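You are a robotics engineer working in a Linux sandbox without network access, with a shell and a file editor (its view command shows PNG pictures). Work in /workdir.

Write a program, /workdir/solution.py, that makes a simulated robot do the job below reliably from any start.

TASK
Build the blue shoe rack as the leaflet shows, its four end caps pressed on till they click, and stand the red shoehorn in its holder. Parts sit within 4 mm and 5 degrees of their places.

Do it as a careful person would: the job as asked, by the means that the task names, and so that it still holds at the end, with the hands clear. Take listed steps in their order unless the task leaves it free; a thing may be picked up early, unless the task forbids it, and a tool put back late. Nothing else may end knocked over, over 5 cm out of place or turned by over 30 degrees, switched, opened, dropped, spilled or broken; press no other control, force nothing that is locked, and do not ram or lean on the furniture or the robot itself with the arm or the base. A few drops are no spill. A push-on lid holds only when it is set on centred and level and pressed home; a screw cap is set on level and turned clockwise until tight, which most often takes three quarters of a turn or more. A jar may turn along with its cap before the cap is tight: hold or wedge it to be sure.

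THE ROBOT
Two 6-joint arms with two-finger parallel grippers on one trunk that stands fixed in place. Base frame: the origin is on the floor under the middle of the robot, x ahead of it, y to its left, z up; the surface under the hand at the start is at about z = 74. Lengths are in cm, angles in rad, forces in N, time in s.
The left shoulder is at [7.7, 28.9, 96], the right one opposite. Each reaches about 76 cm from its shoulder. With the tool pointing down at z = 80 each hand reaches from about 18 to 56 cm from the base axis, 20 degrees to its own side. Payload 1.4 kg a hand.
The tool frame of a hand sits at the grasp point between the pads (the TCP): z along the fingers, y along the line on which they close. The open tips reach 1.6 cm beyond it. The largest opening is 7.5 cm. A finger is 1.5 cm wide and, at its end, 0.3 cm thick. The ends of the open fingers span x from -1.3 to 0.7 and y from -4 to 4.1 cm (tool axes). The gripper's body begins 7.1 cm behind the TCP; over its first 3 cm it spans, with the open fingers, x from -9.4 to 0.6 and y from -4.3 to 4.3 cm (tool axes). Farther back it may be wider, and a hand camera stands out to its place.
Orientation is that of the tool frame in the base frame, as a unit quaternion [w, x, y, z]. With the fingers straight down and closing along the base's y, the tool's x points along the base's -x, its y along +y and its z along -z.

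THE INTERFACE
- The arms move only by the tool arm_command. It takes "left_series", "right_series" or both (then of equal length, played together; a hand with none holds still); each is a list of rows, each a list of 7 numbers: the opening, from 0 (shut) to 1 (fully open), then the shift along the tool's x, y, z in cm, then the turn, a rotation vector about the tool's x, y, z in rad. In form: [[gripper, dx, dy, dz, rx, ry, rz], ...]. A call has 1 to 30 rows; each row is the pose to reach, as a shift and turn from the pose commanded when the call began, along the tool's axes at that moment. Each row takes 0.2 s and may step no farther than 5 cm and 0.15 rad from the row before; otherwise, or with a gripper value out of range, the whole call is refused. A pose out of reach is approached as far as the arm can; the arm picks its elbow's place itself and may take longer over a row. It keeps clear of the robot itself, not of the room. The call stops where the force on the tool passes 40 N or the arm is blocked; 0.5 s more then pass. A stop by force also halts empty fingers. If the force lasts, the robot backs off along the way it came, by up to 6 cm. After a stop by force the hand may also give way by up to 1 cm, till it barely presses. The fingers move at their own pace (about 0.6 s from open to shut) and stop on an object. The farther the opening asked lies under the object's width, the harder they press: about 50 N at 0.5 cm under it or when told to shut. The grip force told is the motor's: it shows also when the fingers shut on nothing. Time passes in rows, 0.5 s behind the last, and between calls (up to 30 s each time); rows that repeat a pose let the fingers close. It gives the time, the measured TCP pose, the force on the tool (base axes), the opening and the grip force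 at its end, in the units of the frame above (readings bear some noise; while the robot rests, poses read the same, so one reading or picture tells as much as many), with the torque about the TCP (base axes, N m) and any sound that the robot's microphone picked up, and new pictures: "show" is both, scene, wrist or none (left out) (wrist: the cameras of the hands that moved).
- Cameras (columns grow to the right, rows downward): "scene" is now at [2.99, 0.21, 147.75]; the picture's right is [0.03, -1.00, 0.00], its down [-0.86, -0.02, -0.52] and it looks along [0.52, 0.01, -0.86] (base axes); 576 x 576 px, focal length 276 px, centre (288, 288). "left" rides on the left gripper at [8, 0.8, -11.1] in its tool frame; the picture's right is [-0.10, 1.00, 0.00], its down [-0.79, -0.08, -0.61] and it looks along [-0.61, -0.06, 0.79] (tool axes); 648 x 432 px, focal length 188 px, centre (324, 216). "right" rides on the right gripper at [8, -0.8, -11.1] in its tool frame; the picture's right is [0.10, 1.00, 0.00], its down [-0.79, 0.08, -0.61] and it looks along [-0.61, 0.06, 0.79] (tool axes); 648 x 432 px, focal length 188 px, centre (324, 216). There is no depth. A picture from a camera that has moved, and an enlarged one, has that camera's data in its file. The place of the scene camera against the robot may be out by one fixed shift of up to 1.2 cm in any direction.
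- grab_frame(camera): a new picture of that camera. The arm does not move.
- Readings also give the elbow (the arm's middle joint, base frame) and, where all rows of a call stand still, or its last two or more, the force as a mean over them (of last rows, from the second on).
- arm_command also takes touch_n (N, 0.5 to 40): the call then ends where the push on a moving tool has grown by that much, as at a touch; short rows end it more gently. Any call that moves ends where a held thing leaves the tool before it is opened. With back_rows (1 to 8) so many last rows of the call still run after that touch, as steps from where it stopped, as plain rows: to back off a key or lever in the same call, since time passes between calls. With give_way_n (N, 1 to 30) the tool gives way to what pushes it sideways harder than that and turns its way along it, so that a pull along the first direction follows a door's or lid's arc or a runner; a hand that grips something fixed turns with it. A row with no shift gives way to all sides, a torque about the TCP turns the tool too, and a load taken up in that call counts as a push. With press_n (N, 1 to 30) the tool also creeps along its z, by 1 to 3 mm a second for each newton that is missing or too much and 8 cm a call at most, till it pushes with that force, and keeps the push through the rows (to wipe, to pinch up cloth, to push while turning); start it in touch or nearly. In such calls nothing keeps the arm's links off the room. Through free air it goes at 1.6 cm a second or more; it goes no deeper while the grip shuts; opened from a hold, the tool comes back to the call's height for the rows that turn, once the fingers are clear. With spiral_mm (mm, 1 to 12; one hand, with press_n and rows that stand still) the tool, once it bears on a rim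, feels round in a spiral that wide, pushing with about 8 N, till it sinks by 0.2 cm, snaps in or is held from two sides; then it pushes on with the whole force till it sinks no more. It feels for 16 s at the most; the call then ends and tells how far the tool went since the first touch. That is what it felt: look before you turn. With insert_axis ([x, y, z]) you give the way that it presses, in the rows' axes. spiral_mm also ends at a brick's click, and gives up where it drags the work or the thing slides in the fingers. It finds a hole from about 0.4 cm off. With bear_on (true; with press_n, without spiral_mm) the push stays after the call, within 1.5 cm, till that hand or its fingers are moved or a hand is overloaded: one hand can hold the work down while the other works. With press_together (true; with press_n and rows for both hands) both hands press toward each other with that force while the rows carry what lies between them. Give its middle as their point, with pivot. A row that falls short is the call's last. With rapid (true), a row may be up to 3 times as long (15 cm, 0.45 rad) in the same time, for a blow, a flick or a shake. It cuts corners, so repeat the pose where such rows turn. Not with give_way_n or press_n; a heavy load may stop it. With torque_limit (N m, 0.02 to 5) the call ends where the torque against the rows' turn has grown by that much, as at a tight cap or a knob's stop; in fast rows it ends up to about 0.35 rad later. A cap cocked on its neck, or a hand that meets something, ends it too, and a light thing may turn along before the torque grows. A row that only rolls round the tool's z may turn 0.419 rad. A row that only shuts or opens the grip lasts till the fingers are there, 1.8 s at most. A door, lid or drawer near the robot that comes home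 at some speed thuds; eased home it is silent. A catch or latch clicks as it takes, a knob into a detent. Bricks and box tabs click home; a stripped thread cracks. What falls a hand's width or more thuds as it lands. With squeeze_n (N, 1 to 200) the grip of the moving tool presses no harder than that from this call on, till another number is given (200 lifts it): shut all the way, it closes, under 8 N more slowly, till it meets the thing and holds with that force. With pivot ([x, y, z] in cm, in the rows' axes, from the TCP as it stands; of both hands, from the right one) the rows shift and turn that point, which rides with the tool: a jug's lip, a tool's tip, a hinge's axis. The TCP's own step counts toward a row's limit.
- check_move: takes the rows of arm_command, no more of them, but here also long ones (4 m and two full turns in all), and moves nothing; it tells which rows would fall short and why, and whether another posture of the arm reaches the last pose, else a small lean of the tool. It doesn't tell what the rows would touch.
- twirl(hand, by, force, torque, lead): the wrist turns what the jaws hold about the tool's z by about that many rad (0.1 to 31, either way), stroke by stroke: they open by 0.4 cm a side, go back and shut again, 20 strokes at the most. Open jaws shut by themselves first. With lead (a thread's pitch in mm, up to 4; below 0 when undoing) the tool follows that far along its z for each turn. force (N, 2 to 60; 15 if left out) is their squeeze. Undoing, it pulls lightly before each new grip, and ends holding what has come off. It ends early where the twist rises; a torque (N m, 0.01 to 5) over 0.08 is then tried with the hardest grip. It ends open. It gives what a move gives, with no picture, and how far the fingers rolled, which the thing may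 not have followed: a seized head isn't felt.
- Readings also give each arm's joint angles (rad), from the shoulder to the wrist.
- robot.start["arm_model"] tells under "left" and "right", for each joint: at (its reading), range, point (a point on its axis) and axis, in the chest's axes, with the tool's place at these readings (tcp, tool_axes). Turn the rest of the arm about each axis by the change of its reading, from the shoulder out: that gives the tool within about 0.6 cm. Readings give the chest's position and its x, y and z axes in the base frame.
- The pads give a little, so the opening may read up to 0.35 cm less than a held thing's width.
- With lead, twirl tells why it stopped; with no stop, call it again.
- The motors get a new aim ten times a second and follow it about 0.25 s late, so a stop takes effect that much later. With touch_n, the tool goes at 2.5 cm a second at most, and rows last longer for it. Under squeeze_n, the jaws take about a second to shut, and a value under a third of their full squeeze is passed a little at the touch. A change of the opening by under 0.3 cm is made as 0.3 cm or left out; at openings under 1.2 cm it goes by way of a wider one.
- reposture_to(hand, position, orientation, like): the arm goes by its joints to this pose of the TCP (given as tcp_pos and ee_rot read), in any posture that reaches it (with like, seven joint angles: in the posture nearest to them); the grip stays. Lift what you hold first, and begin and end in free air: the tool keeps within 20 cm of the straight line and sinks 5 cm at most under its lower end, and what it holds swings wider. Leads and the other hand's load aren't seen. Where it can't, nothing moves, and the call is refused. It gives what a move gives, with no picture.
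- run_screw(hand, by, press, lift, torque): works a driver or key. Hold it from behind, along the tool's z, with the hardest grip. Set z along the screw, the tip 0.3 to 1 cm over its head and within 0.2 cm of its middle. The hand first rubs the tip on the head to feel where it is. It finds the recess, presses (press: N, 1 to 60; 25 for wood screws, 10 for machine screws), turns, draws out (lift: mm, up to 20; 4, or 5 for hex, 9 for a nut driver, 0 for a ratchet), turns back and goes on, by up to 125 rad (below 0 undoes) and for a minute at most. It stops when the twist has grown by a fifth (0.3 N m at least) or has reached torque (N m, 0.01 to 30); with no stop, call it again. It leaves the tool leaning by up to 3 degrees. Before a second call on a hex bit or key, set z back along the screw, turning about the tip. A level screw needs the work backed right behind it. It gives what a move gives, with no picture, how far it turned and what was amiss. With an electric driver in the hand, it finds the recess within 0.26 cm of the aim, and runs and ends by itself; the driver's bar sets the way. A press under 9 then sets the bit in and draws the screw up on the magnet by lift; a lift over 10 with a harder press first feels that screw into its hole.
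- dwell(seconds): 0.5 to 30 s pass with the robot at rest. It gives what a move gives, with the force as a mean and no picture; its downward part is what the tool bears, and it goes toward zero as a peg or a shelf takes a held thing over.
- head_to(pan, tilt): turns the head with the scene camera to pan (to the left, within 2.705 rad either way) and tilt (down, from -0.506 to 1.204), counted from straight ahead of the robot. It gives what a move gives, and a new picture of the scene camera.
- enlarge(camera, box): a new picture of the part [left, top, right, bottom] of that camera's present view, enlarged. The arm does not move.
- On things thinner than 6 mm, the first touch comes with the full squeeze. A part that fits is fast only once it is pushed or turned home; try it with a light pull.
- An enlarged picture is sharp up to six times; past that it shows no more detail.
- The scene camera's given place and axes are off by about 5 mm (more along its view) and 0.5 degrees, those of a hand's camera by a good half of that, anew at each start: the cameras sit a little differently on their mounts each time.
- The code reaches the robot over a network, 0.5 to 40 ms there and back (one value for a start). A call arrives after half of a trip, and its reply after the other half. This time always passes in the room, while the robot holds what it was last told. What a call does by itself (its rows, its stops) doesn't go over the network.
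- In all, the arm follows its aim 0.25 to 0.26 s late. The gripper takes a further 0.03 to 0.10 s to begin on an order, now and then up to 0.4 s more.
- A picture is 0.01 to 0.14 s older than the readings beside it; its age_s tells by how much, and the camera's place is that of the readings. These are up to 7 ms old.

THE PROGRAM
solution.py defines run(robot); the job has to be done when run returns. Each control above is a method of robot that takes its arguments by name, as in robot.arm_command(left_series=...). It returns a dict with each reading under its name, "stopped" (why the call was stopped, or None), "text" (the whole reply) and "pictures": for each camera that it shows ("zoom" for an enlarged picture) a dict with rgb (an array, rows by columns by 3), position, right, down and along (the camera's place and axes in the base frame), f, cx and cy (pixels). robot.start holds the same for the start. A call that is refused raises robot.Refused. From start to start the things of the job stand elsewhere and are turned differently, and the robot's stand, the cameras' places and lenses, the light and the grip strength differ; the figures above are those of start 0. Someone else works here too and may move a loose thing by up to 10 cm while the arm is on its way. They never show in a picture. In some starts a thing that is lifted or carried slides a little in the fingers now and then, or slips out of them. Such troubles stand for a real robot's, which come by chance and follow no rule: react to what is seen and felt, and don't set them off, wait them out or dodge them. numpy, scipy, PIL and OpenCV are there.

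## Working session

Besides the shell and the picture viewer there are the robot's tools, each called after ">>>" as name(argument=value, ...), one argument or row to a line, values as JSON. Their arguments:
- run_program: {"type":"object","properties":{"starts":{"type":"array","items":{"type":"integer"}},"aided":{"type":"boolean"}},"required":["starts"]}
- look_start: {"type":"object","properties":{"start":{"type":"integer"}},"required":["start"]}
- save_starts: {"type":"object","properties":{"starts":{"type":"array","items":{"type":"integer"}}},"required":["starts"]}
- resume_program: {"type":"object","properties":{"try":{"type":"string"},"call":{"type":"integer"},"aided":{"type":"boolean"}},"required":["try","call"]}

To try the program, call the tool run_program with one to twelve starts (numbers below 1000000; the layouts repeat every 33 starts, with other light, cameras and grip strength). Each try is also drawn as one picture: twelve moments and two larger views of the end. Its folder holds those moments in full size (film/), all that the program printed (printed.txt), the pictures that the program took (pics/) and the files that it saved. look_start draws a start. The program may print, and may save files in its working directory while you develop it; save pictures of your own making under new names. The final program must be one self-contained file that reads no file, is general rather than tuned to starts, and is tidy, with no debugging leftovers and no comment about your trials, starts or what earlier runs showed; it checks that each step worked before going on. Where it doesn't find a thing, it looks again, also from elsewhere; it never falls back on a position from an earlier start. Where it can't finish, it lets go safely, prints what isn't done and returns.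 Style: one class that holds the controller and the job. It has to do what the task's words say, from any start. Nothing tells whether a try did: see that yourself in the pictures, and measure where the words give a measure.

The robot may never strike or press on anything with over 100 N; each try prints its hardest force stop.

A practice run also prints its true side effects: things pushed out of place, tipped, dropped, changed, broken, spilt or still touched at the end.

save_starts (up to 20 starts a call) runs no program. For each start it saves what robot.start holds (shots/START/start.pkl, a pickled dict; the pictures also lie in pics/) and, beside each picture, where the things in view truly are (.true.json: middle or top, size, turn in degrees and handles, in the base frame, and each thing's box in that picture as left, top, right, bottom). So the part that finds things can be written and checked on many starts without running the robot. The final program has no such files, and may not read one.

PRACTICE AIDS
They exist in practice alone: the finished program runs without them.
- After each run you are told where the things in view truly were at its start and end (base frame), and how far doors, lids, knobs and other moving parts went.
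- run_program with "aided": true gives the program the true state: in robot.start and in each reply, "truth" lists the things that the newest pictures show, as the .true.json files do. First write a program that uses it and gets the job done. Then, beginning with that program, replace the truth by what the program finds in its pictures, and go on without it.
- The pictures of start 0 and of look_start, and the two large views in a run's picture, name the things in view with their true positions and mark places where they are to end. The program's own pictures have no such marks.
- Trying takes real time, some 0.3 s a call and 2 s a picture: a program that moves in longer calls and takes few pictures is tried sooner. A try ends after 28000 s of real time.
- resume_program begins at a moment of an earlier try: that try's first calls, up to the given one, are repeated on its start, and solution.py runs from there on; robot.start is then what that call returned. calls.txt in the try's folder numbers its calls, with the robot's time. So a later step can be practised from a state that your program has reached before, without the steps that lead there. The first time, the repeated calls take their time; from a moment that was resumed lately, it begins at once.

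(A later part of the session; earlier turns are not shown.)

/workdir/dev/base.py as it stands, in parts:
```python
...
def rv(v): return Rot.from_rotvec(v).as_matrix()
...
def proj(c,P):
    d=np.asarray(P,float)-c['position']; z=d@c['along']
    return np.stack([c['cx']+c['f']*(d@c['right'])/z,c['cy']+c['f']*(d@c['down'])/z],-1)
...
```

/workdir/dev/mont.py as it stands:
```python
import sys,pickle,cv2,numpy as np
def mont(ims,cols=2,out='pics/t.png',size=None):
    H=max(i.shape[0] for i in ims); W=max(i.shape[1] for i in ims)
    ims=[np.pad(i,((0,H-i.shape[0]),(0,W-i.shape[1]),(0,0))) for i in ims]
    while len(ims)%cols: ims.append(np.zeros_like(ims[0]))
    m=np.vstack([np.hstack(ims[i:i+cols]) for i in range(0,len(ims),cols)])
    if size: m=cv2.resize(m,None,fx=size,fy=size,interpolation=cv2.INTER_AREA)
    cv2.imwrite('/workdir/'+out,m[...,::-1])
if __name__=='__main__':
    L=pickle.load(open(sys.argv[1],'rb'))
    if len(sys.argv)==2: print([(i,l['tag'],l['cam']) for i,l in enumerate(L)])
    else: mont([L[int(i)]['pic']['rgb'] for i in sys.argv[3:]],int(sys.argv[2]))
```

>>> run_program(
  starts=[3],
  aided=true,
)

```text
start 3: the program ran to its end; ended at 58 s after 46 calls; force stops 0; side effects: none; picture: runs/006_start3/film.png
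truly, at the start (base frame, cm): blue rack foot middle [37.3, -3.9, 75.8], turned -84.0 degrees; steel rail middle [50.1, 42.8, 76.0], turned -1.0 degrees; steel rail middle [50.1, 39.7, 76.0], turned -1.0 degrees; steel rail middle [50.0, 36.6, 76.0], turned -1.0 degrees; steel rail middle [50.0, 33.5, 76.0], turned -1.0 degrees; steel rail middle [49.9, 30.4, 76.0], turned -1.0 degrees; steel rail middle [49.9, 27.3, 76.0], turned -1.0 degrees; steel rail middle [49.9, 24.2, 76.0], turned -1.0 degrees; steel rail middle [49.8, 21.1, 76.0], turned -1.0 degrees; grey rack post middle [49.2, -29.9, 84.1], turned -101.0 degrees; grey rack post middle [53.8, -30.8, 84.1], turned -101.0 degrees; grey rack post middle [58.5, -31.7, 84.1], turned -101.0 degrees; grey rack post middle [63.1, -32.6, 84.1], turned -101.0 degrees; blue side frame middle [52.7, -23.1, 75.3], turned -89.0 degrees; blue side frame middle [58.5, -2.6, 75.3], turned -5.0 degrees; red shoehorn middle [44.5, -29.5, 82.1], turned -101.0 degrees
truly, at the end (base frame, cm): blue rack foot middle [37.3, -3.9, 75.8], turned -84.0 degrees; steel rail middle [50.1, 42.8, 76.0], turned -1.0 degrees; steel rail middle [50.1, 39.7, 76.0], turned -1.0 degrees; steel rail middle [50.0, 36.6, 76.0], turned -1.0 degrees; steel rail middle [50.0, 33.5, 76.0], turned -1.0 degrees; steel rail middle [49.9, 30.4, 76.0], turned -1.0 degrees; steel rail middle [49.9, 27.3, 76.0], turned -1.0 degrees; steel rail middle [49.9, 24.2, 76.0], turned -1.0 degrees; steel rail middle [49.8, 21.1, 76.0], turned -1.0 degrees; grey rack post middle [35.5, -45.4, 74.8], turned -95.0 degrees; grey rack post middle [53.8, -31.0, 84.1], turned -100.0 degrees; grey rack post middle [58.5, -31.8, 84.1], turned -100.0 degrees; grey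 rack post middle [63.1, -32.6, 84.1], turned -100.0 degrees; blue side frame middle [52.7, -23.1, 75.3], turned -89.0 degrees; blue side frame middle [58.5, -2.6, 75.3], turned -5.0 degrees; red shoehorn middle [24.1, -37.2, 75.6], turned -95.0 degrees
6 p [ 44.09  -4.1  100.15] err [ 0.09 -0.1   0.15] rot [-0.159 -0.47  -0.843] F [-8.0, -3.4, -4.0] w 0.68
post t 35.8 p [ 49.4  -30.15  91.64] err [ 0.2  -0.25  0.14] rot [-1.048 -0.388 -0.138] F [2.7, -0.7, 1.7] w 1.08
post t 42.0 p [ 45.96  -2.41 107.69] err [-0.04 -0.41 -0.31] rot [-0.413  0.611 -0.797] F [-4.3, -3.0, -4.0] w 1.08
[{'name': 'blue rack foot', 'centre': [37.3, -3.9, 75.8], 'size': [31.5, 22.4, 3.6], 'yaw': -84.0, 'tilt': 0, 'foot_top_z': [74.0, 77.6]}, {'name': 'steel rail', 'centre': [50.1, 42.8, 76.0], 'size': [26.7, 1.3, 1.3], 'yaw': -1.0, 'tilt': 0, 'foot_top_z': [75.4, 76.7]}, {'name': 'steel rail', 'centre': [50.1, 39.7, 76.0], 'size': [26.7, 1.3, 1.3], 'yaw': -1.0, 'tilt': 0, 'foot_top_z': [75.4, 76.7]}, {'name': 'steel rail', 'centre': [50.0, 36.6, 76.0], 'size': [26.7, 1.3, 1.3], 'yaw': -1.0, 'tilt': 0, 'foot_top_z': [75.4, 76.7]}, {'name': 'steel rail', 'centre': [50.0, 33.5, 76.0], 'size': [26.7, 1.3, 1.3], 'yaw': -1.0, 'tilt': 0, 'foot_top_z': [75.4, 76.7]}, {'name': 'steel rail', 'centre': [49.9, 30.4, 76.0], 'size': [26.7, 1.3, 1.3], 'yaw': -1.0, 'tilt': 0, 'foot_top_z': [75.4, 76.7]}, {'name': 'steel rail', 'centre': [49.9, 27.3, 76.0], 'size': [26.7, 1.3, 1.3], 'yaw': -1.0, 'tilt': 0, 'foot_top_z': [75.4, 76.7]}, {'name': 'steel rail', 'centre': [49.9, 24.2, 76.0], 'size': [26.7, 1.3, 1.3], 'yaw': -1.0, 'tilt': 0, 'foot_top_z': [75.4, 76.7]}, {'name': 'steel rail', 'centre': [49.8, 21.1, 76.0], 'size': [26.7, 1.3, 1.3], 'yaw': -1.0, 'tilt': 0, 'foot_top_z': [75.4, 76.7]}, {'name': 'grey rack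 post', 'centre': [35.5, -45.4, 74.8], 'size': [1.6, 1.6, 19.1], 'yaw': -95.0, 'tilt': 90, 'foot_top_z': [73.9, 75.7]}, {'name': 'grey rack post', 'centre': [53.8, -31.0, 84.1], 'size': [1.6, 1.6, 19.1], 'yaw': -100.0, 'tilt': 0, 'foot_top_z': [74.6, 93.7]}, {'name': 'grey rack post', 'centre': [58.5, -31.8, 84.1], 'size': [1.6, 1.6, 19.1], 'yaw': -100.0, 'tilt': 0, 'foot_top_z': [74.6, 93.7]}, {'name': 'grey rack post', 'centre': [63.1, -32.6, 84.1], 'size': [1.6, 1.6, 19.1], 'yaw': -100.0, 'tilt': 0, 'foot_top_z': [74.6, 93.7]}, {'name': 'blue side frame', 'centre': [52.7, -23.1, 75.3], 'size': [2.6, 22.4, 2.6], 'yaw': -89.0, 'tilt': 0, 'foot_top_z': [74.0, 76.6]}, {'name': 'blue side frame', 'centre': [58.5, -2.6, 75.3], 'size': [2.6, 22.4, 2.6], 'yaw': -5.0, 'tilt': 0, 'foot_top_z': [74.0, 76.6]}, {'name': 'red shoehorn', 'centre': [24.1, -37.2, 75.6], 'size': [1.0, 3.9, 15.0], 'yaw': -95.0, 'tilt': 85, 'foot_top_z': [72.9, 78.2]}]
```

```bash
cd /workdir; cut -c1-150 runs/006_start3/printed.txt | head -5; python3 dev/mont.py runs/006_start3/log.pkl;  python3 dev/mont.py runs/006_start3/log.pkl 3 2 7 3 12 13 14 15 16 18
```

```text
horn t 14.0 p [ 44.21 -29.67  87.67] err [-0.09  0.03  0.17] rot [ 0.657  0.133 -0.28 ] F [1.0, 0.9, 1.1] w 0.68
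horn t 19.3 p [ 44.    -4.   100.14] err [0.   0.   0.14] rot [ 0.175 -0.097 -0.627] F [-6.1, -4.4, -3.0] w 0.68
horn t 21.6 p [ 44.09  -4.1  100.15] err [ 0.09 -0.1   0.15] rot [-0.159 -0.47  -0.843] F [-8.0, -3.4, -4.0] w 0.68
post t 35.8 p [ 49.4  -30.15  91.64] err [ 0.2  -0.25  0.14] rot [-1.048 -0.388 -0.138] F [2.7, -0.7, 1.7] w 1.08
post t 42.0 p [ 45.96  -2.41 107.69] err [-0.04 -0.41 -0.31] rot [-0.413  0.611 -0.797] F [-4.3, -3.0, -4.0] w 1.08
[(0, 'horn', 'right'), (1, 'horn', 'left'), (2, 'horn', 'left'), (3, 'horn', 'right'), (4, 'horn', 'scene'), (5, 'horn', 'scene'), (6, 'horn', 'left'), (7, 'horn', 'left'), (8, 'horn', 'right'), (9, 'horn', 'scene'), (10, 'horn', 'scene'), (11, 'post', 'right'), (12, 'post', 'left'), (13, 'post', 'left'), (14, 'post', 'left'), (15, 'post', 'left'), (16, 'post', 'right'), (17, 'post', 'scene'), (18, 'post', 'scene'), (19, 'cap', 'right')]
```

View /workdir/pics/t.png

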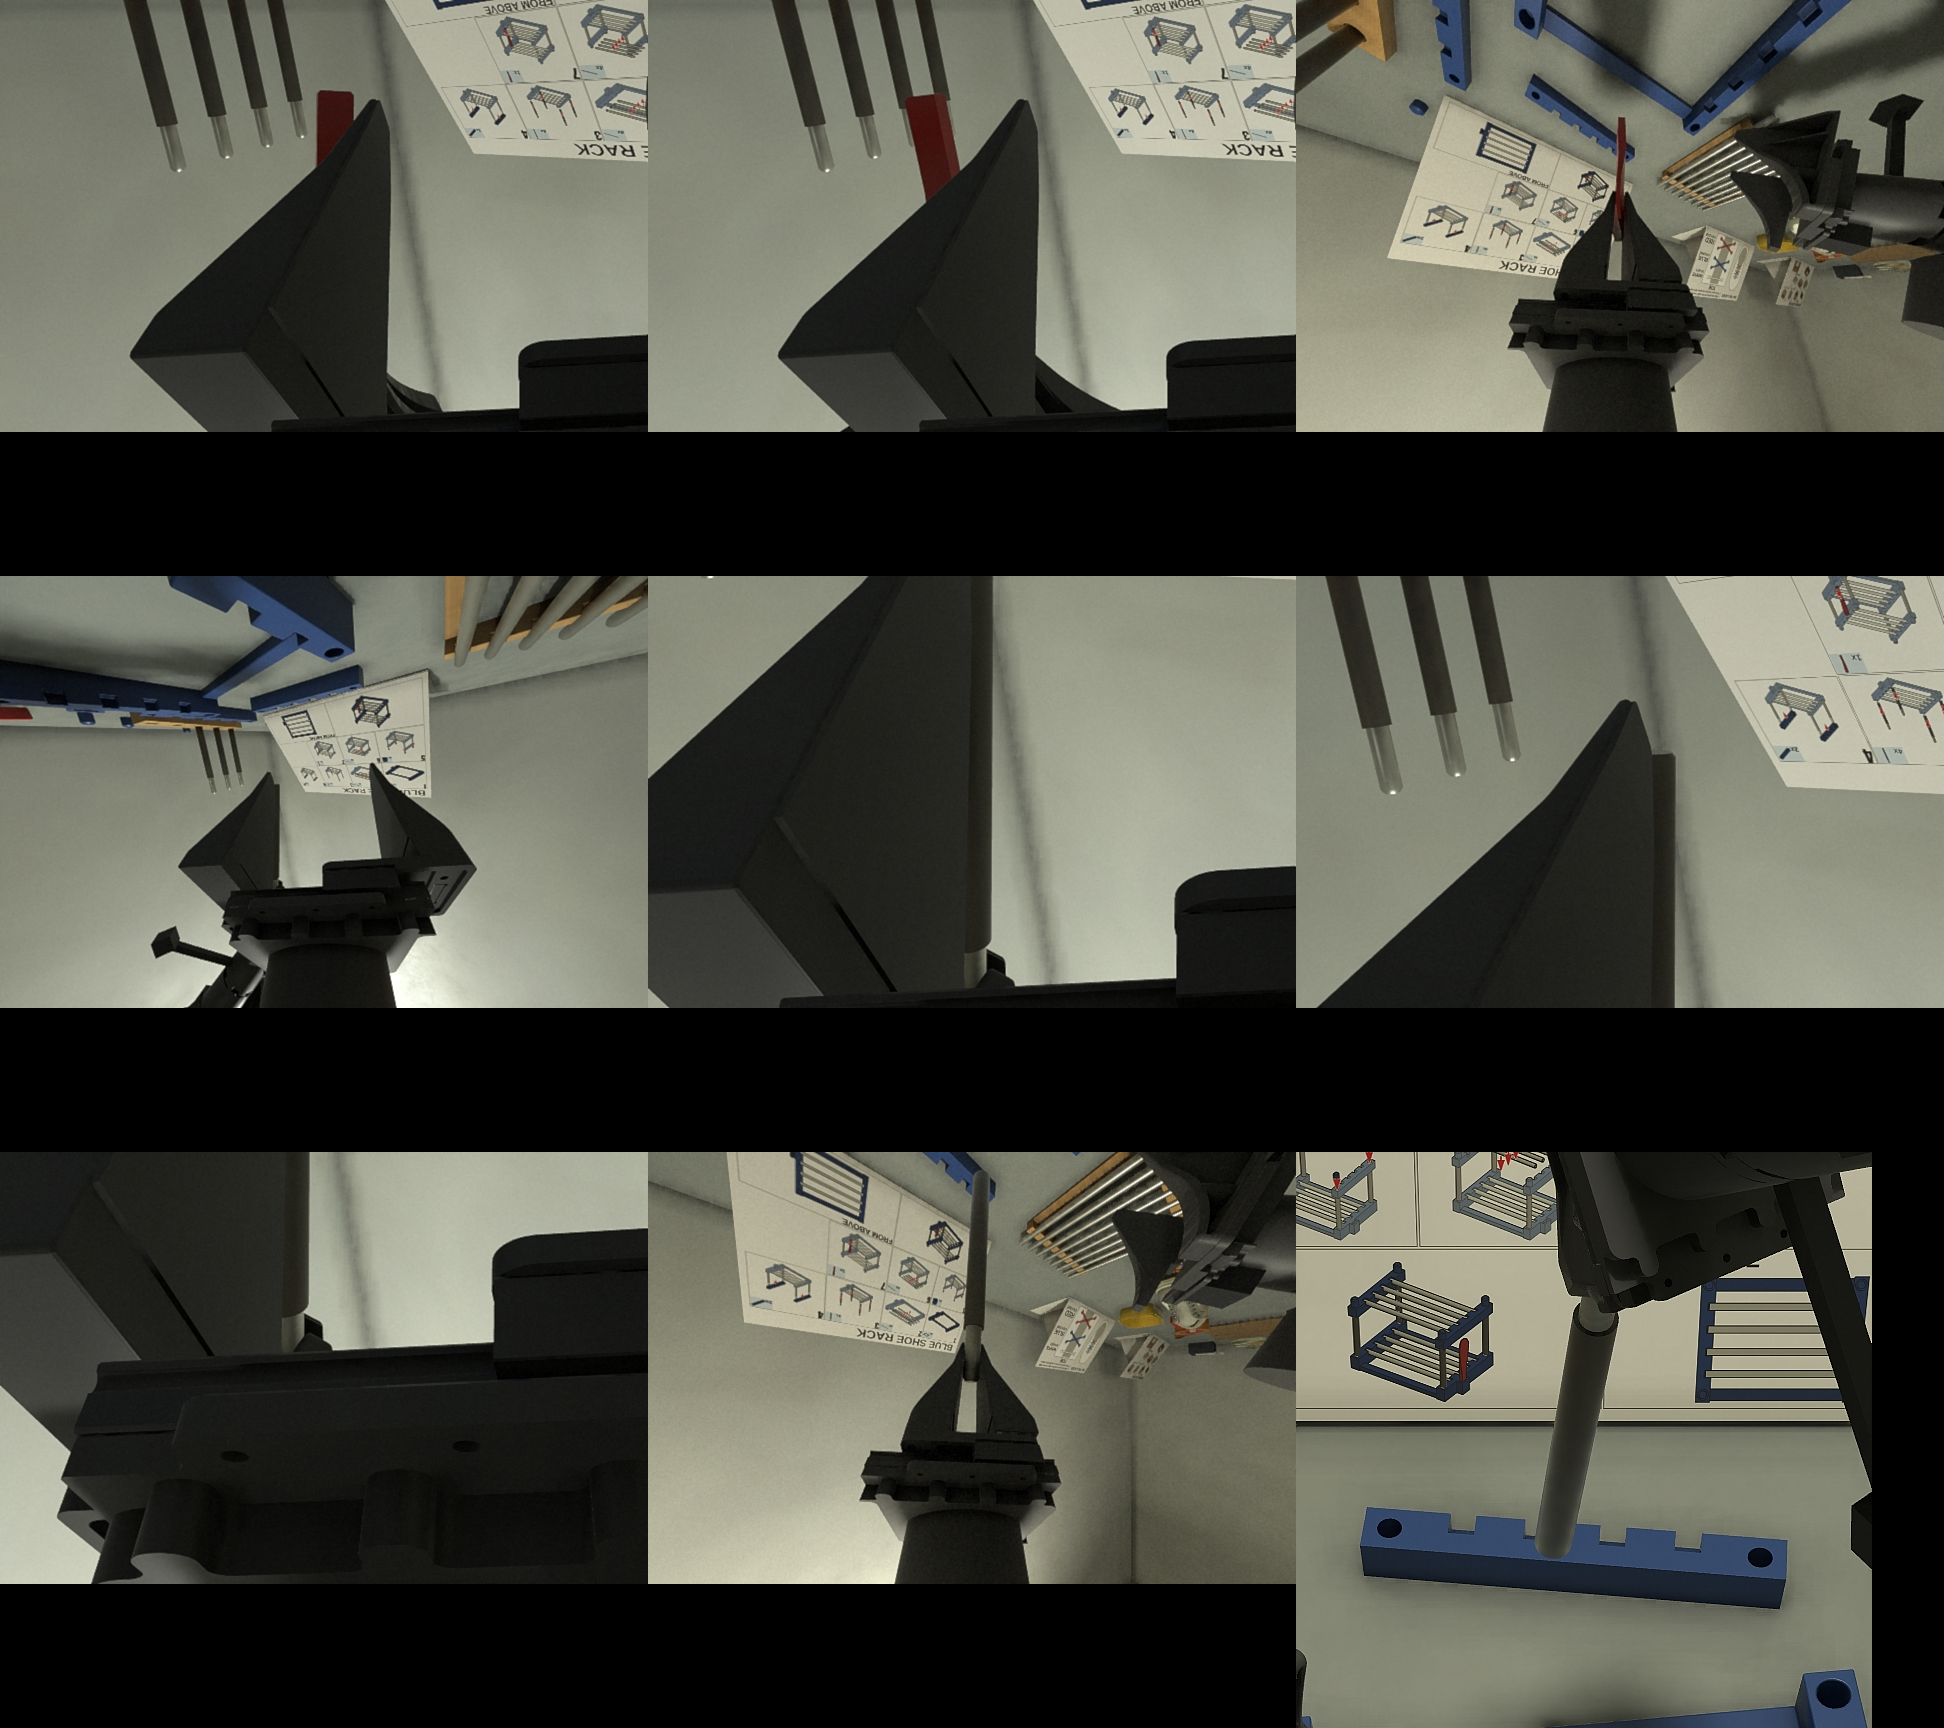

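```bash
cd /workdir
cat > dev/rect.py <<'E'
import sys; sys.path.insert(0,'dev')
from base import *; from mont import mont; import cv2
L=pickle.load(open('runs/005_start3/log.pkl','rb'))
def rect(c,cen,yaw,z,xr,yr,k):
    xs=np.arange(xr[0],xr[1],1/k); ys=np.arange(yr[1],yr[0],-1/k)
    X,Y=np.meshgrid(xs,ys); R=rv([0,0,np.radians(yaw)])
    P=np.stack([X,Y,0*X],-1)@R.T+[cen[0],cen[1],z]
    uv=(proj(c,P)-.5).astype(np.float32)
    im=cv2.remap(c['rgb'],uv[...,0],uv[...,1],cv2.INTER_CUBIC); im=np.clip(im*1.6,0,255).astype(np.uint8)
    for x in range(int(np.ceil(xr[0])),int(xr[1])+1):
        for y in range(int(np.ceil(yr[0])),int(yr[1])+1):
            cv2.circle(im,(int((x-xr[0])*k),int((yr[1]-y)*k)),1,(255,255,0),-1)
    return im
if __name__=='__main__':
    a=rect(L[1]['pic'],[37.3,-3.9],6,77.6,(-13,13),(-18,-8),60)
    b=rect(L[3]['pic'],[58.5,-2.6],-95,76.6,(-13,13),(-3,3),60) if 0 else rect(L[3]['pic'],[58.5,-2.6],85,76.6,(-13,13),(-3,3),60)
    c=rect(L[2]['pic'],[37.3,-3.9],6,77.6,(-13,13),(9,17),60)
    cv2.imwrite('pics/t.png',np.vstack([a,c,b])[...,::-1])
E
python3 dev/rect.py
```

```text
(no output)
```

View /workdir/pics/t.png

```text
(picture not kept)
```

```bash
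cd /workdir
mkdir -p src; cat > src/a_geom.py <<'E'
"""Builds the blue shoe rack of the leaflet and stands the shoehorn in its holder.

Every part is found by fitting its outline to the camera pictures, and is steered to its seat by
what the holding hand's camera sees. Lengths are in cm, angles in rad, poses are 4 x 4 matrices.
"""
import itertools

import cv2
import numpy as np
from scipy import ndimage
from scipy.spatial import ConvexHull
from scipy.spatial.transform import Rotation

TABLE = 74.0
UP = np.array([0.0, 0.0, 1.0])


# ---------------------------------------------------------------- poses

def turn(vector):
    return Rotation.from_rotvec(vector).as_matrix()


def pose(place=(0, 0, 0), axes=None):
    T = np.eye(4)
    T[:3, 3] = place
    if axes is not None:
        T[:3, :3] = axes
    return T


def flat(x, y, z, yaw=0.0):
    return pose((x, y, z), turn([0, 0, yaw]))


def inv(T):
    return pose(-T[:3, :3].T @ T[:3, 3], T[:3, :3].T)


def apply(T, points):
    return np.asarray(points, float) @ T[:3, :3].T + T[:3, 3]


def step(twist):
    return pose(twist[:3], turn(twist[3:]))


def gap(A, B):
    """The shift and turn from pose A to pose B, in A's axes."""
    D = inv(A) @ B
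    return np.r_[D[:3, 3], Rotation.from_matrix(D[:3, :3]).as_rotvec()]


def shifted(T, by):
    return pose(T[:3, 3] + by, T[:3, :3])


def yaw_of(T):
    return np.arctan2(T[1, 0], T[0, 0])


def wrap(angle):
    return (angle + np.pi) % (2 * np.pi) - np.pi


def unit(v):
    v = np.asarray(v, float)
    return v / np.maximum(np.linalg.norm(v, axis=-1, keepdims=True), 1e-9)


def tool(place, yaw=0.0, tilt=0.0):
    """A tool pose with the fingers down, leaning by tilt toward the heading yaw, closing across it."""
    return pose(place, turn([0, 0, yaw]) @ turn([0, -tilt, 0]) @ np.diag([-1.0, 1.0, -1.0]))

E
cat > src/b_shapes.py <<'E'

# ---------------------------------------------------------------- shapes

def corners(low, high):
    return np.array(list(itertools.product(*zip(low, high))), float)


def prism(z0, z1, radius, sides=12):
    a = np.arange(sides) * 2 * np.pi / sides
    return np.array([[radius * np.cos(t), radius * np.sin(t), z] for z in (z0, z1) for t in a])


def faces(points):
    """The planes that bound the convex hull of the points."""
    return np.unique(np.round(ConvexHull(points).equations, 5), axis=0)


class Shape:
    """A rigid thing: boxes, rods along its z axis, rings and lines, and the colour that marks it."""

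    def __init__(self, colour, boxes=(), rods=(), rings=(), lines=(), solids=(), spacing=0.3):
        self.colour, self.spacing = colour, spacing
        self.boxes, self.rods = np.array(boxes, float).reshape(-1, 2, 3), list(rods)
        self.solids = [corners(*box) for box in self.boxes] + [np.array(s, float) for s in solids]
        self.solids += [prism(z0, z1, 0.97 * radius) for z0, z1, radius in rods]
        self.planes = [faces(solid) for solid in self.solids]
        found = [self.box_edges(box) for box in self.boxes]
        found += [self.line(*ends) for ends in lines] + [self.ring(*ring) for ring in rings]
        self.edges = np.vstack(found + [np.zeros((0, 6))])
        self.edges = self.edges[np.unique(np.round(self.edges[:, :3], 2), axis=0, return_index=True)[1]]

    def line(self, a, b):
        a, b = np.array(a, float), np.array(b, float)
        n = max(1, int(np.linalg.norm(b - a) / self.spacing))
        points = a + np.outer((np.arange(n) + 0.5) / n, b - a)
        return np.hstack([points, np.tile(unit(b - a), (n, 1))])

    def ring(self, x, y, z, radius):
        a = np.linspace(0, 2 * np.pi, max(12, int(10 * radius / self.spacing)), endpoint=False)
        return np.stack([x + radius * np.cos(a), y + radius * np.sin(a), z + 0 * a, -np.sin(a), np.cos(a), 0 * a], 1)

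    def box_edges(self, box):
        """Those stretches of a box's edges that are edges of the whole shape."""
        found = []
        for a, b in itertools.combinations(corners(*box), 2):
            if np.count_nonzero(a != b) == 1:
                edge, (u, v) = self.line(a, b), np.eye(3)[a == b] * 0.02
                probes = edge[:, None, None, :3] + np.array([u + v, u - v, v - u, -u - v])[:, None]
                inside = ((probes > self.boxes[:, 0]) & (probes < self.boxes[:, 1])).all(3).any(2)
                found.append(edge[inside.sum(1) % 2 == 1])
        return np.vstack(found)

    def outline(self, eye):
        """Points and directions of all edges, with the rods' flanks as seen from the eye."""
        found, reach, heading = [self.edges], np.hypot(*eye[:2]), np.arctan2(eye[1], eye[0])
        for z0, z1, radius in self.rods:
            for side in (-1, 1) if reach > 1.3 * radius else ():
                a = heading + side * np.arccos(radius / reach)
                x, y = radius * np.cos(a), radius * np.sin(a)
                found.append(self.line((x, y, z0), (x, y, z1)))
        return np.vstack(found)


def notched_bar(x, inward, height, width, depth):
    """The boxes of a bar along y at x whose four notches open upward and toward inward."""
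    back, front = sorted((x, x - 1.3 * inward)), sorted((x, x + 1.3 * inward))
    ends = [-11.2] + [y + side * width / 2 for y in NOTCHES for side in (-1, 1)] + [11.2]
    boxes = [[(back[0], -11.2, 0), (back[1], 11.2, height)], [(front[0], -11.2, 0), (front[1], 11.2, height - depth)]]
    return boxes + [[(front[0], a, height - depth), (front[1], b, height)] for a, b in zip(ends[::2], ends[1::2])]


def rectangle(x0, x1, y0, y1, z):
    loop = [(x0, y0, z), (x1, y0, z), (x1, y1, z), (x0, y1, z)]
    return list(zip(loop, loop[1:] + loop[:1]))


NOTCHES = (-6.02, -2.01, 2.01, 6.02)
SPAN, PITCH = 13.55, 9.83
FOOT_TOP, FRAME_TOP, NOTCH_DEPTH = 3.6, 2.6, 1.3
POST_LENGTH, SHOULDER, RAIL_LENGTH, RAIL_RADIUS = 19.1, 15.0, 26.7, 0.65
SLOT = (15.8, -4.0)

FOOT = Shape("blue",
             boxes=notched_bar(SPAN, -1, FOOT_TOP, 1.45, NOTCH_DEPTH) + notched_bar(-SPAN, 1, FOOT_TOP, 1.45, NOTCH_DEPTH)
             + [[(-12.25, y - 1.1, 0), (12.25, y + 1.1, 1.0)] for y in (-PITCH, PITCH)]
             + [[(14.85, -5.58, 0), (16.7, -2.42, 3.5)]],
             rings=[(x, y, FOOT_TOP, 0.88) for x in (-SPAN, SPAN) for y in (-PITCH, PITCH)],
             lines=rectangle(SLOT[0] - 0.5, SLOT[0] + 0.5, SLOT[1] - 1.01, SLOT[1] + 1.01, 3.51))
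FRAME = Shape("blue", boxes=notched_bar(0, -1, FRAME_TOP, 1.38, NOTCH_DEPTH),
              rings=[(0, y, FRAME_TOP, 0.66) for y in (-PITCH, PITCH)])
E
cat > src/c_fit.py <<'E'

# ---------------------------------------------------------------- fitting shapes to pictures

class Body:
    """A pose relative to a parent (or to the room), with the shape that rides on it."""

    def __init__(self, T, shape=None, parent=None):
        self.T, self.shape, self.parent = T, shape, parent

    def world(self):
        return self.parent.world() @ self.T if self.parent else self.T

    def hangs_on(self, other):
        return self is other or (self.parent is not None and self.parent.hangs_on(other))

    def attach(self, parent):
        self.T = inv(parent.world()) @ self.world() if parent else self.world()
        self.parent = parent


class View:
    """A picture and the body of the camera that took it."""

    def __init__(self, picture, camera):
        self.camera, self.f = camera, float(picture["f"])
        self.centre = np.array([picture["cx"], picture["cy"]], float) - 0.5
        self.rgb = cv2.GaussianBlur(np.asarray(picture["rgb"], np.float32), (0, 0), 0.7)
        self.size = np.array(self.rgb.shape[1::-1])
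        self.balanced = self.rgb / self.grey_cast()
        self.maps = {}

    def grey_cast(self):
        pixels = self.rgb[::4, ::4].reshape(-1, 3) + 1
        tint = pixels / pixels.mean(1, keepdims=True)
        grey = (np.ptp(tint, axis=1) < 0.45) & (tint[:, 2] < 1.1) & (pixels.mean(1) > 0.5 * pixels.mean())
        return np.median(tint[grey], axis=0).astype(np.float32) if grey.sum() > 50 else np.ones(3, np.float32)

    def colour(self, name):
        """How much each pixel has of a colour: about 0 for none and 1 for the full colour."""
        if name not in self.maps:
            r, g, b = np.moveaxis(self.balanced, 2, 0)
            total = r + g + b + 25
            if name == "blue":
                self.maps[name] = (b - r) / total / 0.3
            elif name == "red":
                self.maps[name] = (r - 2 * g + b) / total / 0.4
            elif name == "wood":
                self.maps[name] = (np.minimum(r - b, 2.5 * (g - b))) / total / 0.2
            else:
                self.maps[name] = np.log(total) / 0.7
        return self.maps[name]

    def project(self, points):
        local = apply(inv(self.camera.world()), points)
        depth = np.maximum(local[..., 2], 0.5)
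        return self.centre + self.f * local[..., :2] / depth[..., None], local[..., 2]

    def rays(self, pixels):
        local = np.concatenate([(np.asarray(pixels, float) - self.centre) / self.f, np.ones(np.shape(pixels)[:-1] + (1,))], -1)
        return unit(local @ self.camera.world()[:3, :3].T)

    def on_level(self, pixels, z):
        eye, rays = self.camera.world()[:3, 3], self.rays(pixels)
        return eye + rays * ((z - eye[2]) / np.minimum(rays[..., 2:], -1e-3))

    def shows(self, pixels, border=3):
        return ((pixels > border) & (pixels < self.size - 1 - border)).all(-1)

    @staticmethod
    def sample(image, pixels):
        grid = np.ascontiguousarray(pixels, np.float32).reshape(len(pixels), -1, 2)
        found = cv2.remap(image, grid, None, cv2.INTER_LINEAR, borderMode=cv2.BORDER_REPLICATE)
        return found.reshape(pixels.shape[:-1] + image.shape[2:])

    def edge_maps(self, name, blur):
        """The strength of a colour's edges for six directions, widened by blur pixels."""
        if (name, blur) not in self.maps:
            image = cv2.GaussianBlur(self.colour(name), (0, 0), max(0.6, 0.3 * blur))
            scale = max(1.0, 0.4 * blur) / 8
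            gx, gy = cv2.Sobel(image, cv2.CV_32F, 1, 0, scale=scale), cv2.Sobel(image, cv2.CV_32F, 0, 1, scale=scale)
            size = np.hypot(gx, gy) + 1e-6
            strength = np.tanh(size / 0.1)
            self.maps[name, blur] = np.stack([
                cv2.GaussianBlur(strength * (((gx * np.cos(a) + gy * np.sin(a)) / size) ** 4 - 0.2), (0, 0), blur)
                for a in np.arange(6, dtype=np.float32) * np.float32(np.pi / 6)])
        return self.maps[name, blur]


def hidden(eye, points, bodies):
    """Which points have a solid of the bodies between them and the eye."""
    covered = np.zeros(len(points), bool)
    near = points + 0.12 * unit(eye - points)
    for body in bodies:
        back = inv(body.world())
        start, way = apply(back, eye), (near - eye) @ back[:3, :3].T
        for planes in body.shape.planes:
            height, slope = planes[:, :3] @ start + planes[:, 3] + 0.002, way @ planes[:, :3].T
            at = -height / np.where(np.abs(slope) < 1e-9, 1e-9, slope)
            enter = np.where(slope < 0, at, 0).max(1)
            covered |= np.maximum(enter, 0) < np.where(slope >= 0, at, 1).min(1).clip(max=1)
    return covered


class Fit:
    """Moves the free bodies until the shapes' edges lie on the edges in the pictures.

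    free maps each body that may move to how far it may be from its present pose: three shifts and
    three turns in its own axes.
    """
    rng = np.random.default_rng(0)

    def __init__(self, views, targets, free, others=()):
        self.views, self.targets, self.free = views, targets, list(free)
        self.solids = list({id(b): b for b in list(targets) + list(others)}.values())
        self.prior = [body.T.copy() for body in self.free]
        self.spread = np.maximum(np.concatenate([np.array(free[body], float) for body in self.free]), 1e-5)
        self.matched, self.seen, self.covariance = {}, {}, np.diag(self.spread ** 2)

    def offset(self):
        return np.concatenate([gap(T, body.T) for T, body in zip(self.prior, self.free)])

    def move(self, by):
        for k, body in enumerate(self.free):
            body.T = body.T @ step(by[6 * k:6 * k + 6])

    def undo(self):
        for T, body in zip(self.prior, self.free):
            body.T = T.copy()

    def visible_edges(self):
        for view in self.views:
            eye = view.camera.world()[:3, 3]
            for body in self.targets:
                T = body.world()
                edges = body.shape.outline(apply(inv(T), eye))
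                pixels, depth = view.project(apply(T, edges[:, :3]))
                edges = edges[view.shows(pixels) & (depth > 2)]
                points = apply(T, edges[:, :3])
                across = np.linalg.norm(np.cross(unit(points - eye), edges[:, 3:] @ T[:3, :3].T), axis=1)
                edges = edges[~hidden(eye, points, self.solids) & (across > 0.2)]
                if len(edges):
                    yield view, body, edges

    def linearise(self, view, body, edges):
        """Pixels, image normals and depths of edge points, and how the pixels move with the free poses."""
        T, C = body.world(), view.camera.world()
        points = apply(T, edges[:, :3])
        pixels, depth = view.project(points)
        slope = (view.f * C[:3, :2].T - (pixels - view.centre)[:, :, None] * C[:3, 2]) / depth[:, None, None]
        along = unit(np.einsum("nij,nj->ni", slope, edges[:, 3:] @ T[:3, :3].T))
        motion = np.zeros((len(points), 2, len(self.spread)))
        for k, node in enumerate(self.free):
            sign = body.hangs_on(node) - view.camera.hangs_on(node)
            if sign:
                N = node.world()
                lever = np.cross((points - N[:3, 3])[:, None], slope)
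                motion[:, :, 6 * k:6 * k + 6] = sign * np.concatenate([slope @ N[:3, :3], lever @ N[:3, :3]], 2)
        return pixels, along[:, ::-1] * [-1, 1], depth, motion

    def search(self):
        """A coarse random search over the free poses, on ever sharper edge maps."""
        mean, covariance = -self.offset(), np.diag(self.spread ** 2)
        for _ in range(6):
            sets = []
            for view, body, edges in self.visible_edges():
                edges = edges[self.rng.permutation(len(edges))[:200]]
                sets.append((view, body, *self.linearise(view, body, edges)))
            if not sets:
                return
            trials = self.rng.multivariate_normal(mean, covariance, 1500, method="eigh").astype(np.float32)
            trials[0] = 0
            score, widest = -0.3 * (((trials + self.offset()) / self.spread) ** 2).sum(1), 0
            for view, body, pixels, normals, _, motion in sets:
                width = np.sqrt(np.einsum("nik,kl,nil->n", motion, covariance, motion).mean())
                widest = max(widest, width)
                blur = 1.5 if width < 7 else 3 if width < 16 else 6
                maps = view.edge_maps(body.shape.colour, blur)
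                at = np.rint(pixels + (trials @ motion.reshape(-1, len(mean)).T.astype(np.float32)).reshape(len(trials), -1, 2))
                at = np.clip(at, 0, view.size - 1).astype(int)
                way = np.rint(np.arctan2(normals[:, 1], normals[:, 0]) / (np.pi / 6)).astype(int) % 6
                score += maps[way, at[..., 1], at[..., 0]].sum(1) * max(1, blur / 2)
            best = trials[np.argsort(-score)[:40]]
            centre = best[:8].mean(0)
            self.move(centre)
            mean, covariance = 0 * mean, 1.5 * (best - centre).T @ (best - centre) / len(best) + 0.02 * covariance
            if widest < 2.5:
                break

    @staticmethod
    def nearby_edges(view, pixels, normals, reach):
        """For each point, the offsets along its normal and the strengths of the three best edges."""
        offsets = np.arange(-reach - 1, reach + 1.01, 0.5)
        grid = pixels[:, None] + offsets[None, :, None] * normals[:, None]
        along = normals[:, None, ::-1] * [-1, 1]
        profile = sum(view.sample(view.rgb, grid + s * along) for s in (-1, 0, 1)) / 3
        change = np.linalg.norm(profile[:, 2:] - profile[:, :-2], axis=2)
        level = np.linalg.norm(profile[:, 1:-1], axis=2) + 40
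        left, mid, right = change[:, :-2], change[:, 1:-1], change[:, 2:]
        strength = np.where((mid > left) & (mid >= right) & view.shows(grid[:, 2:-2], 1), mid / level[:, 1:-1], 0)
        where = offsets[2:-2] + 0.25 * (left - right) / np.minimum(left - 2 * mid + right, -1e-6)
        best = np.argsort(-strength, axis=1)[:, :3]
        return np.take_along_axis(where, best, 1), np.take_along_axis(strength, best, 1)

    def refine(self, reaches=(5, 3, 2.5)):
        for reach in reaches:
            sets = []
            for view, body, edges in self.visible_edges():
                pixels, normals, depth, motion = self.linearise(view, body, edges)
                scale = view.f / depth
                wide = reach * max(1.0, np.median(scale) / 20)
                where, strength = self.nearby_edges(view, pixels, normals, np.ceil(wide))
                noise = np.hypot(0.4, 0.025 * scale)
                sets.append((np.einsum("ni,nik->nk", normals, motion), where, strength, noise, wide + 0 * noise,
                             np.full(len(edges), self.targets.index(body))))
            if not sets:
                self.matched = self.seen = {body: 0 for body in self.targets}
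                return self
            J, where, strength, noise, wide, owner = (np.concatenate(column) for column in zip(*sets))
            trust = np.clip((strength - 0.015) / 0.05, 0, 1) * np.sqrt(strength / (strength[:, :1] + 1e-9))
            start, by = self.offset(), np.zeros(len(self.spread))
            for share in (0.5, 0.35, 0.25, 0.15, 0, 0):
                miss = where - (J @ by)[:, None]
                weights = trust / (1 + (miss / np.maximum(1.5 * noise, share * wide)[:, None]) ** 2) ** 2
                pick = weights.argmax(1)[:, None]
                weight = 0.25 * np.take_along_axis(weights, pick, 1)[:, 0] / noise ** 2
                wanted = np.take_along_axis(where, pick, 1)[:, 0]
                information = J.T @ (J * weight[:, None]) + np.diag(self.spread ** -2.0)
                by = np.linalg.solve(information, J.T @ (weight * wanted) - start / self.spread ** 2)
            self.move(by)
            self.covariance = np.linalg.inv(information)
            good = ((np.abs(where - (J @ by)[:, None]) < 2.2 * noise[:, None]) & (strength > 0.025)).any(1)
            self.seen = {body: int((owner == k).sum()) for k, body in enumerate(self.targets)}
            self.matched = {body: int(good[owner == k].sum()) for k, body in enumerate(self.targets)}
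        return self

    def solve(self):
        self.search()
        return self.refine()

    def share(self, body):
        """The share of a body's visible edge points that lie on an edge in the pictures."""
        return self.matched[body] / max(self.seen[body], 8)

E
cat > dev/vis.py <<'E'
import sys,pickle,glob,time; sys.path.insert(0,'/workdir/dev')
from mont import mont
exec(''.join(open(f).read() for f in sorted(glob.glob('/workdir/src/[a-e]_*.py'))))
np.set_printoptions(precision=3, suppress=True, linewidth=170)
def camT(p): return pose(p['position'],Rotation.from_matrix(np.stack([p['right'],p['down'],p['along']],1)).as_matrix())
def handT(r,h):
    q=r[h+'_ee_rot']; return pose(r[h+'_tcp_pos'],Rotation.from_quat([*q[1:],q[0]]).as_matrix())
def draw(view,targets,others=(),k=1,gain=1.4):
    im=np.clip(view.rgb*gain,0,255).astype(np.uint8); im=cv2.resize(im,None,fx=k,fy=k,interpolation=cv2.INTER_CUBIC)
    F=Fit([view],targets,{targets[0]:[1]*6},others)
    for v,b,e in F.visible_edges():
        px=view.project(apply(b.world(),e[:,:3]))[0]
        for u in (px+.5)*k-.5: cv2.circle(im,(int(u[0]*16),int(u[1]*16)),12,(255,255,0),-1,cv2.LINE_AA,4)
    return im
def deg(g): return np.r_[g[:3],np.degrees(g[3:])]
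E
cat > dev/t1.py <<'E'
from vis import *
L=pickle.load(open('runs/005_start3/log.pkl','rb'))
yaw=np.radians(-84); foot=Body(flat(37.3,-3.9,74,yaw)@pose((-0.92,0,0)),FOOT)
cam=Body(camT(L[0]['pic'])); V=[View(L[i]['pic'],cam) for i in (0,1,2,3,4)]
fr=[Body(flat(52.7,-23.1,74,np.radians(-89)),FRAME),Body(flat(58.5,-2.6,74,np.radians(-5)),FRAME)]
for f in fr: f.T=f.T@flat(0,0,0,np.pi)
t=time.time(); F=Fit(V[:1],[foot],{cam:[1,1,1,.01,.01,.01]}).solve(); print(deg(F.offset()),F.share(foot),time.time()-t)
F=Fit(V,[foot]+fr,{cam:[1,1,1,.01,.01,.01],fr[0]:[.3,.3,0,0,0,.02],fr[1]:[.3,.3,0,0,0,.02]}).solve(); print(deg(F.offset()),[F.share(b) for b in F.targets],time.time()-t)
ims=[draw(V[1],[foot]+fr),draw(V[3],[foot]+fr)]
for i,z in ((7,[]),(8,[9,10]),(11,[12,13]),(14,[])):
    hand=Body(handT(L[i]['read'],'right')); c=Body(inv(hand.T)@camT(L[i]['pic']),parent=hand)
    v=View(L[i]['pic'],c); t=time.time()
    F=Fit([v],[foot]+fr,{hand:[.7,.7,.7,.05,.05,.05]}).solve(); print(i,deg(F.offset()),[F.share(b) for b in F.targets],deg(np.sqrt(np.diag(F.covariance))),time.time()-t)
    if i==8: ims+=[draw(v,[foot]+fr)]
    if i==11: ims+=[draw(View(L[13]['pic'],c),[foot]+fr)]
mont(ims,2)
E
python3 dev/t1.py
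```

```text
[ 0.343 -0.145  0.87  -0.224  0.141  0.373] 0.8622552329507089 0.331906795501709
[-0.149  0.137  0.011  0.096  0.105 -0.041 -8.817  5.193 -0.     0.     0.    -0.057  0.568  6.774  0.    -0.    -0.    -0.502] [0.8785392961100821, 0.9989224137931034, 0.9988137603795967] 2.659606456756592
7 [-0.215 -0.414 -0.083  2.323  0.732  3.117] [0.9294605809128631, 0.5417789757412399, 0.7280701754385965] [0.017 0.026 0.012 0.069 0.051 0.021] 0.4701085090637207
8 [-0.017 -0.433 -0.058  1.872  1.454  3.074] [0.8526785714285714, 0.4585635359116022, 0.6214689265536724] [0.01  0.013 0.019 0.05  0.047 0.024] 0.3709390163421631
11 [ 0.435 -0.391 -0.194  1.102  2.491  3.334] [0.7516245487364621, 0.9342465753424658, 0.2627118644067797] [0.011 0.01  0.014 0.039 0.06  0.019] 0.453763484954834
14 [ 0.364 -0.519  0.111  2.082  2.247  2.713] [0.8441295546558705, 0.9876543209876543, 0.8269794721407625] [0.009 0.012 0.007 0.028 0.041 0.018] 0.4846804141998291
```

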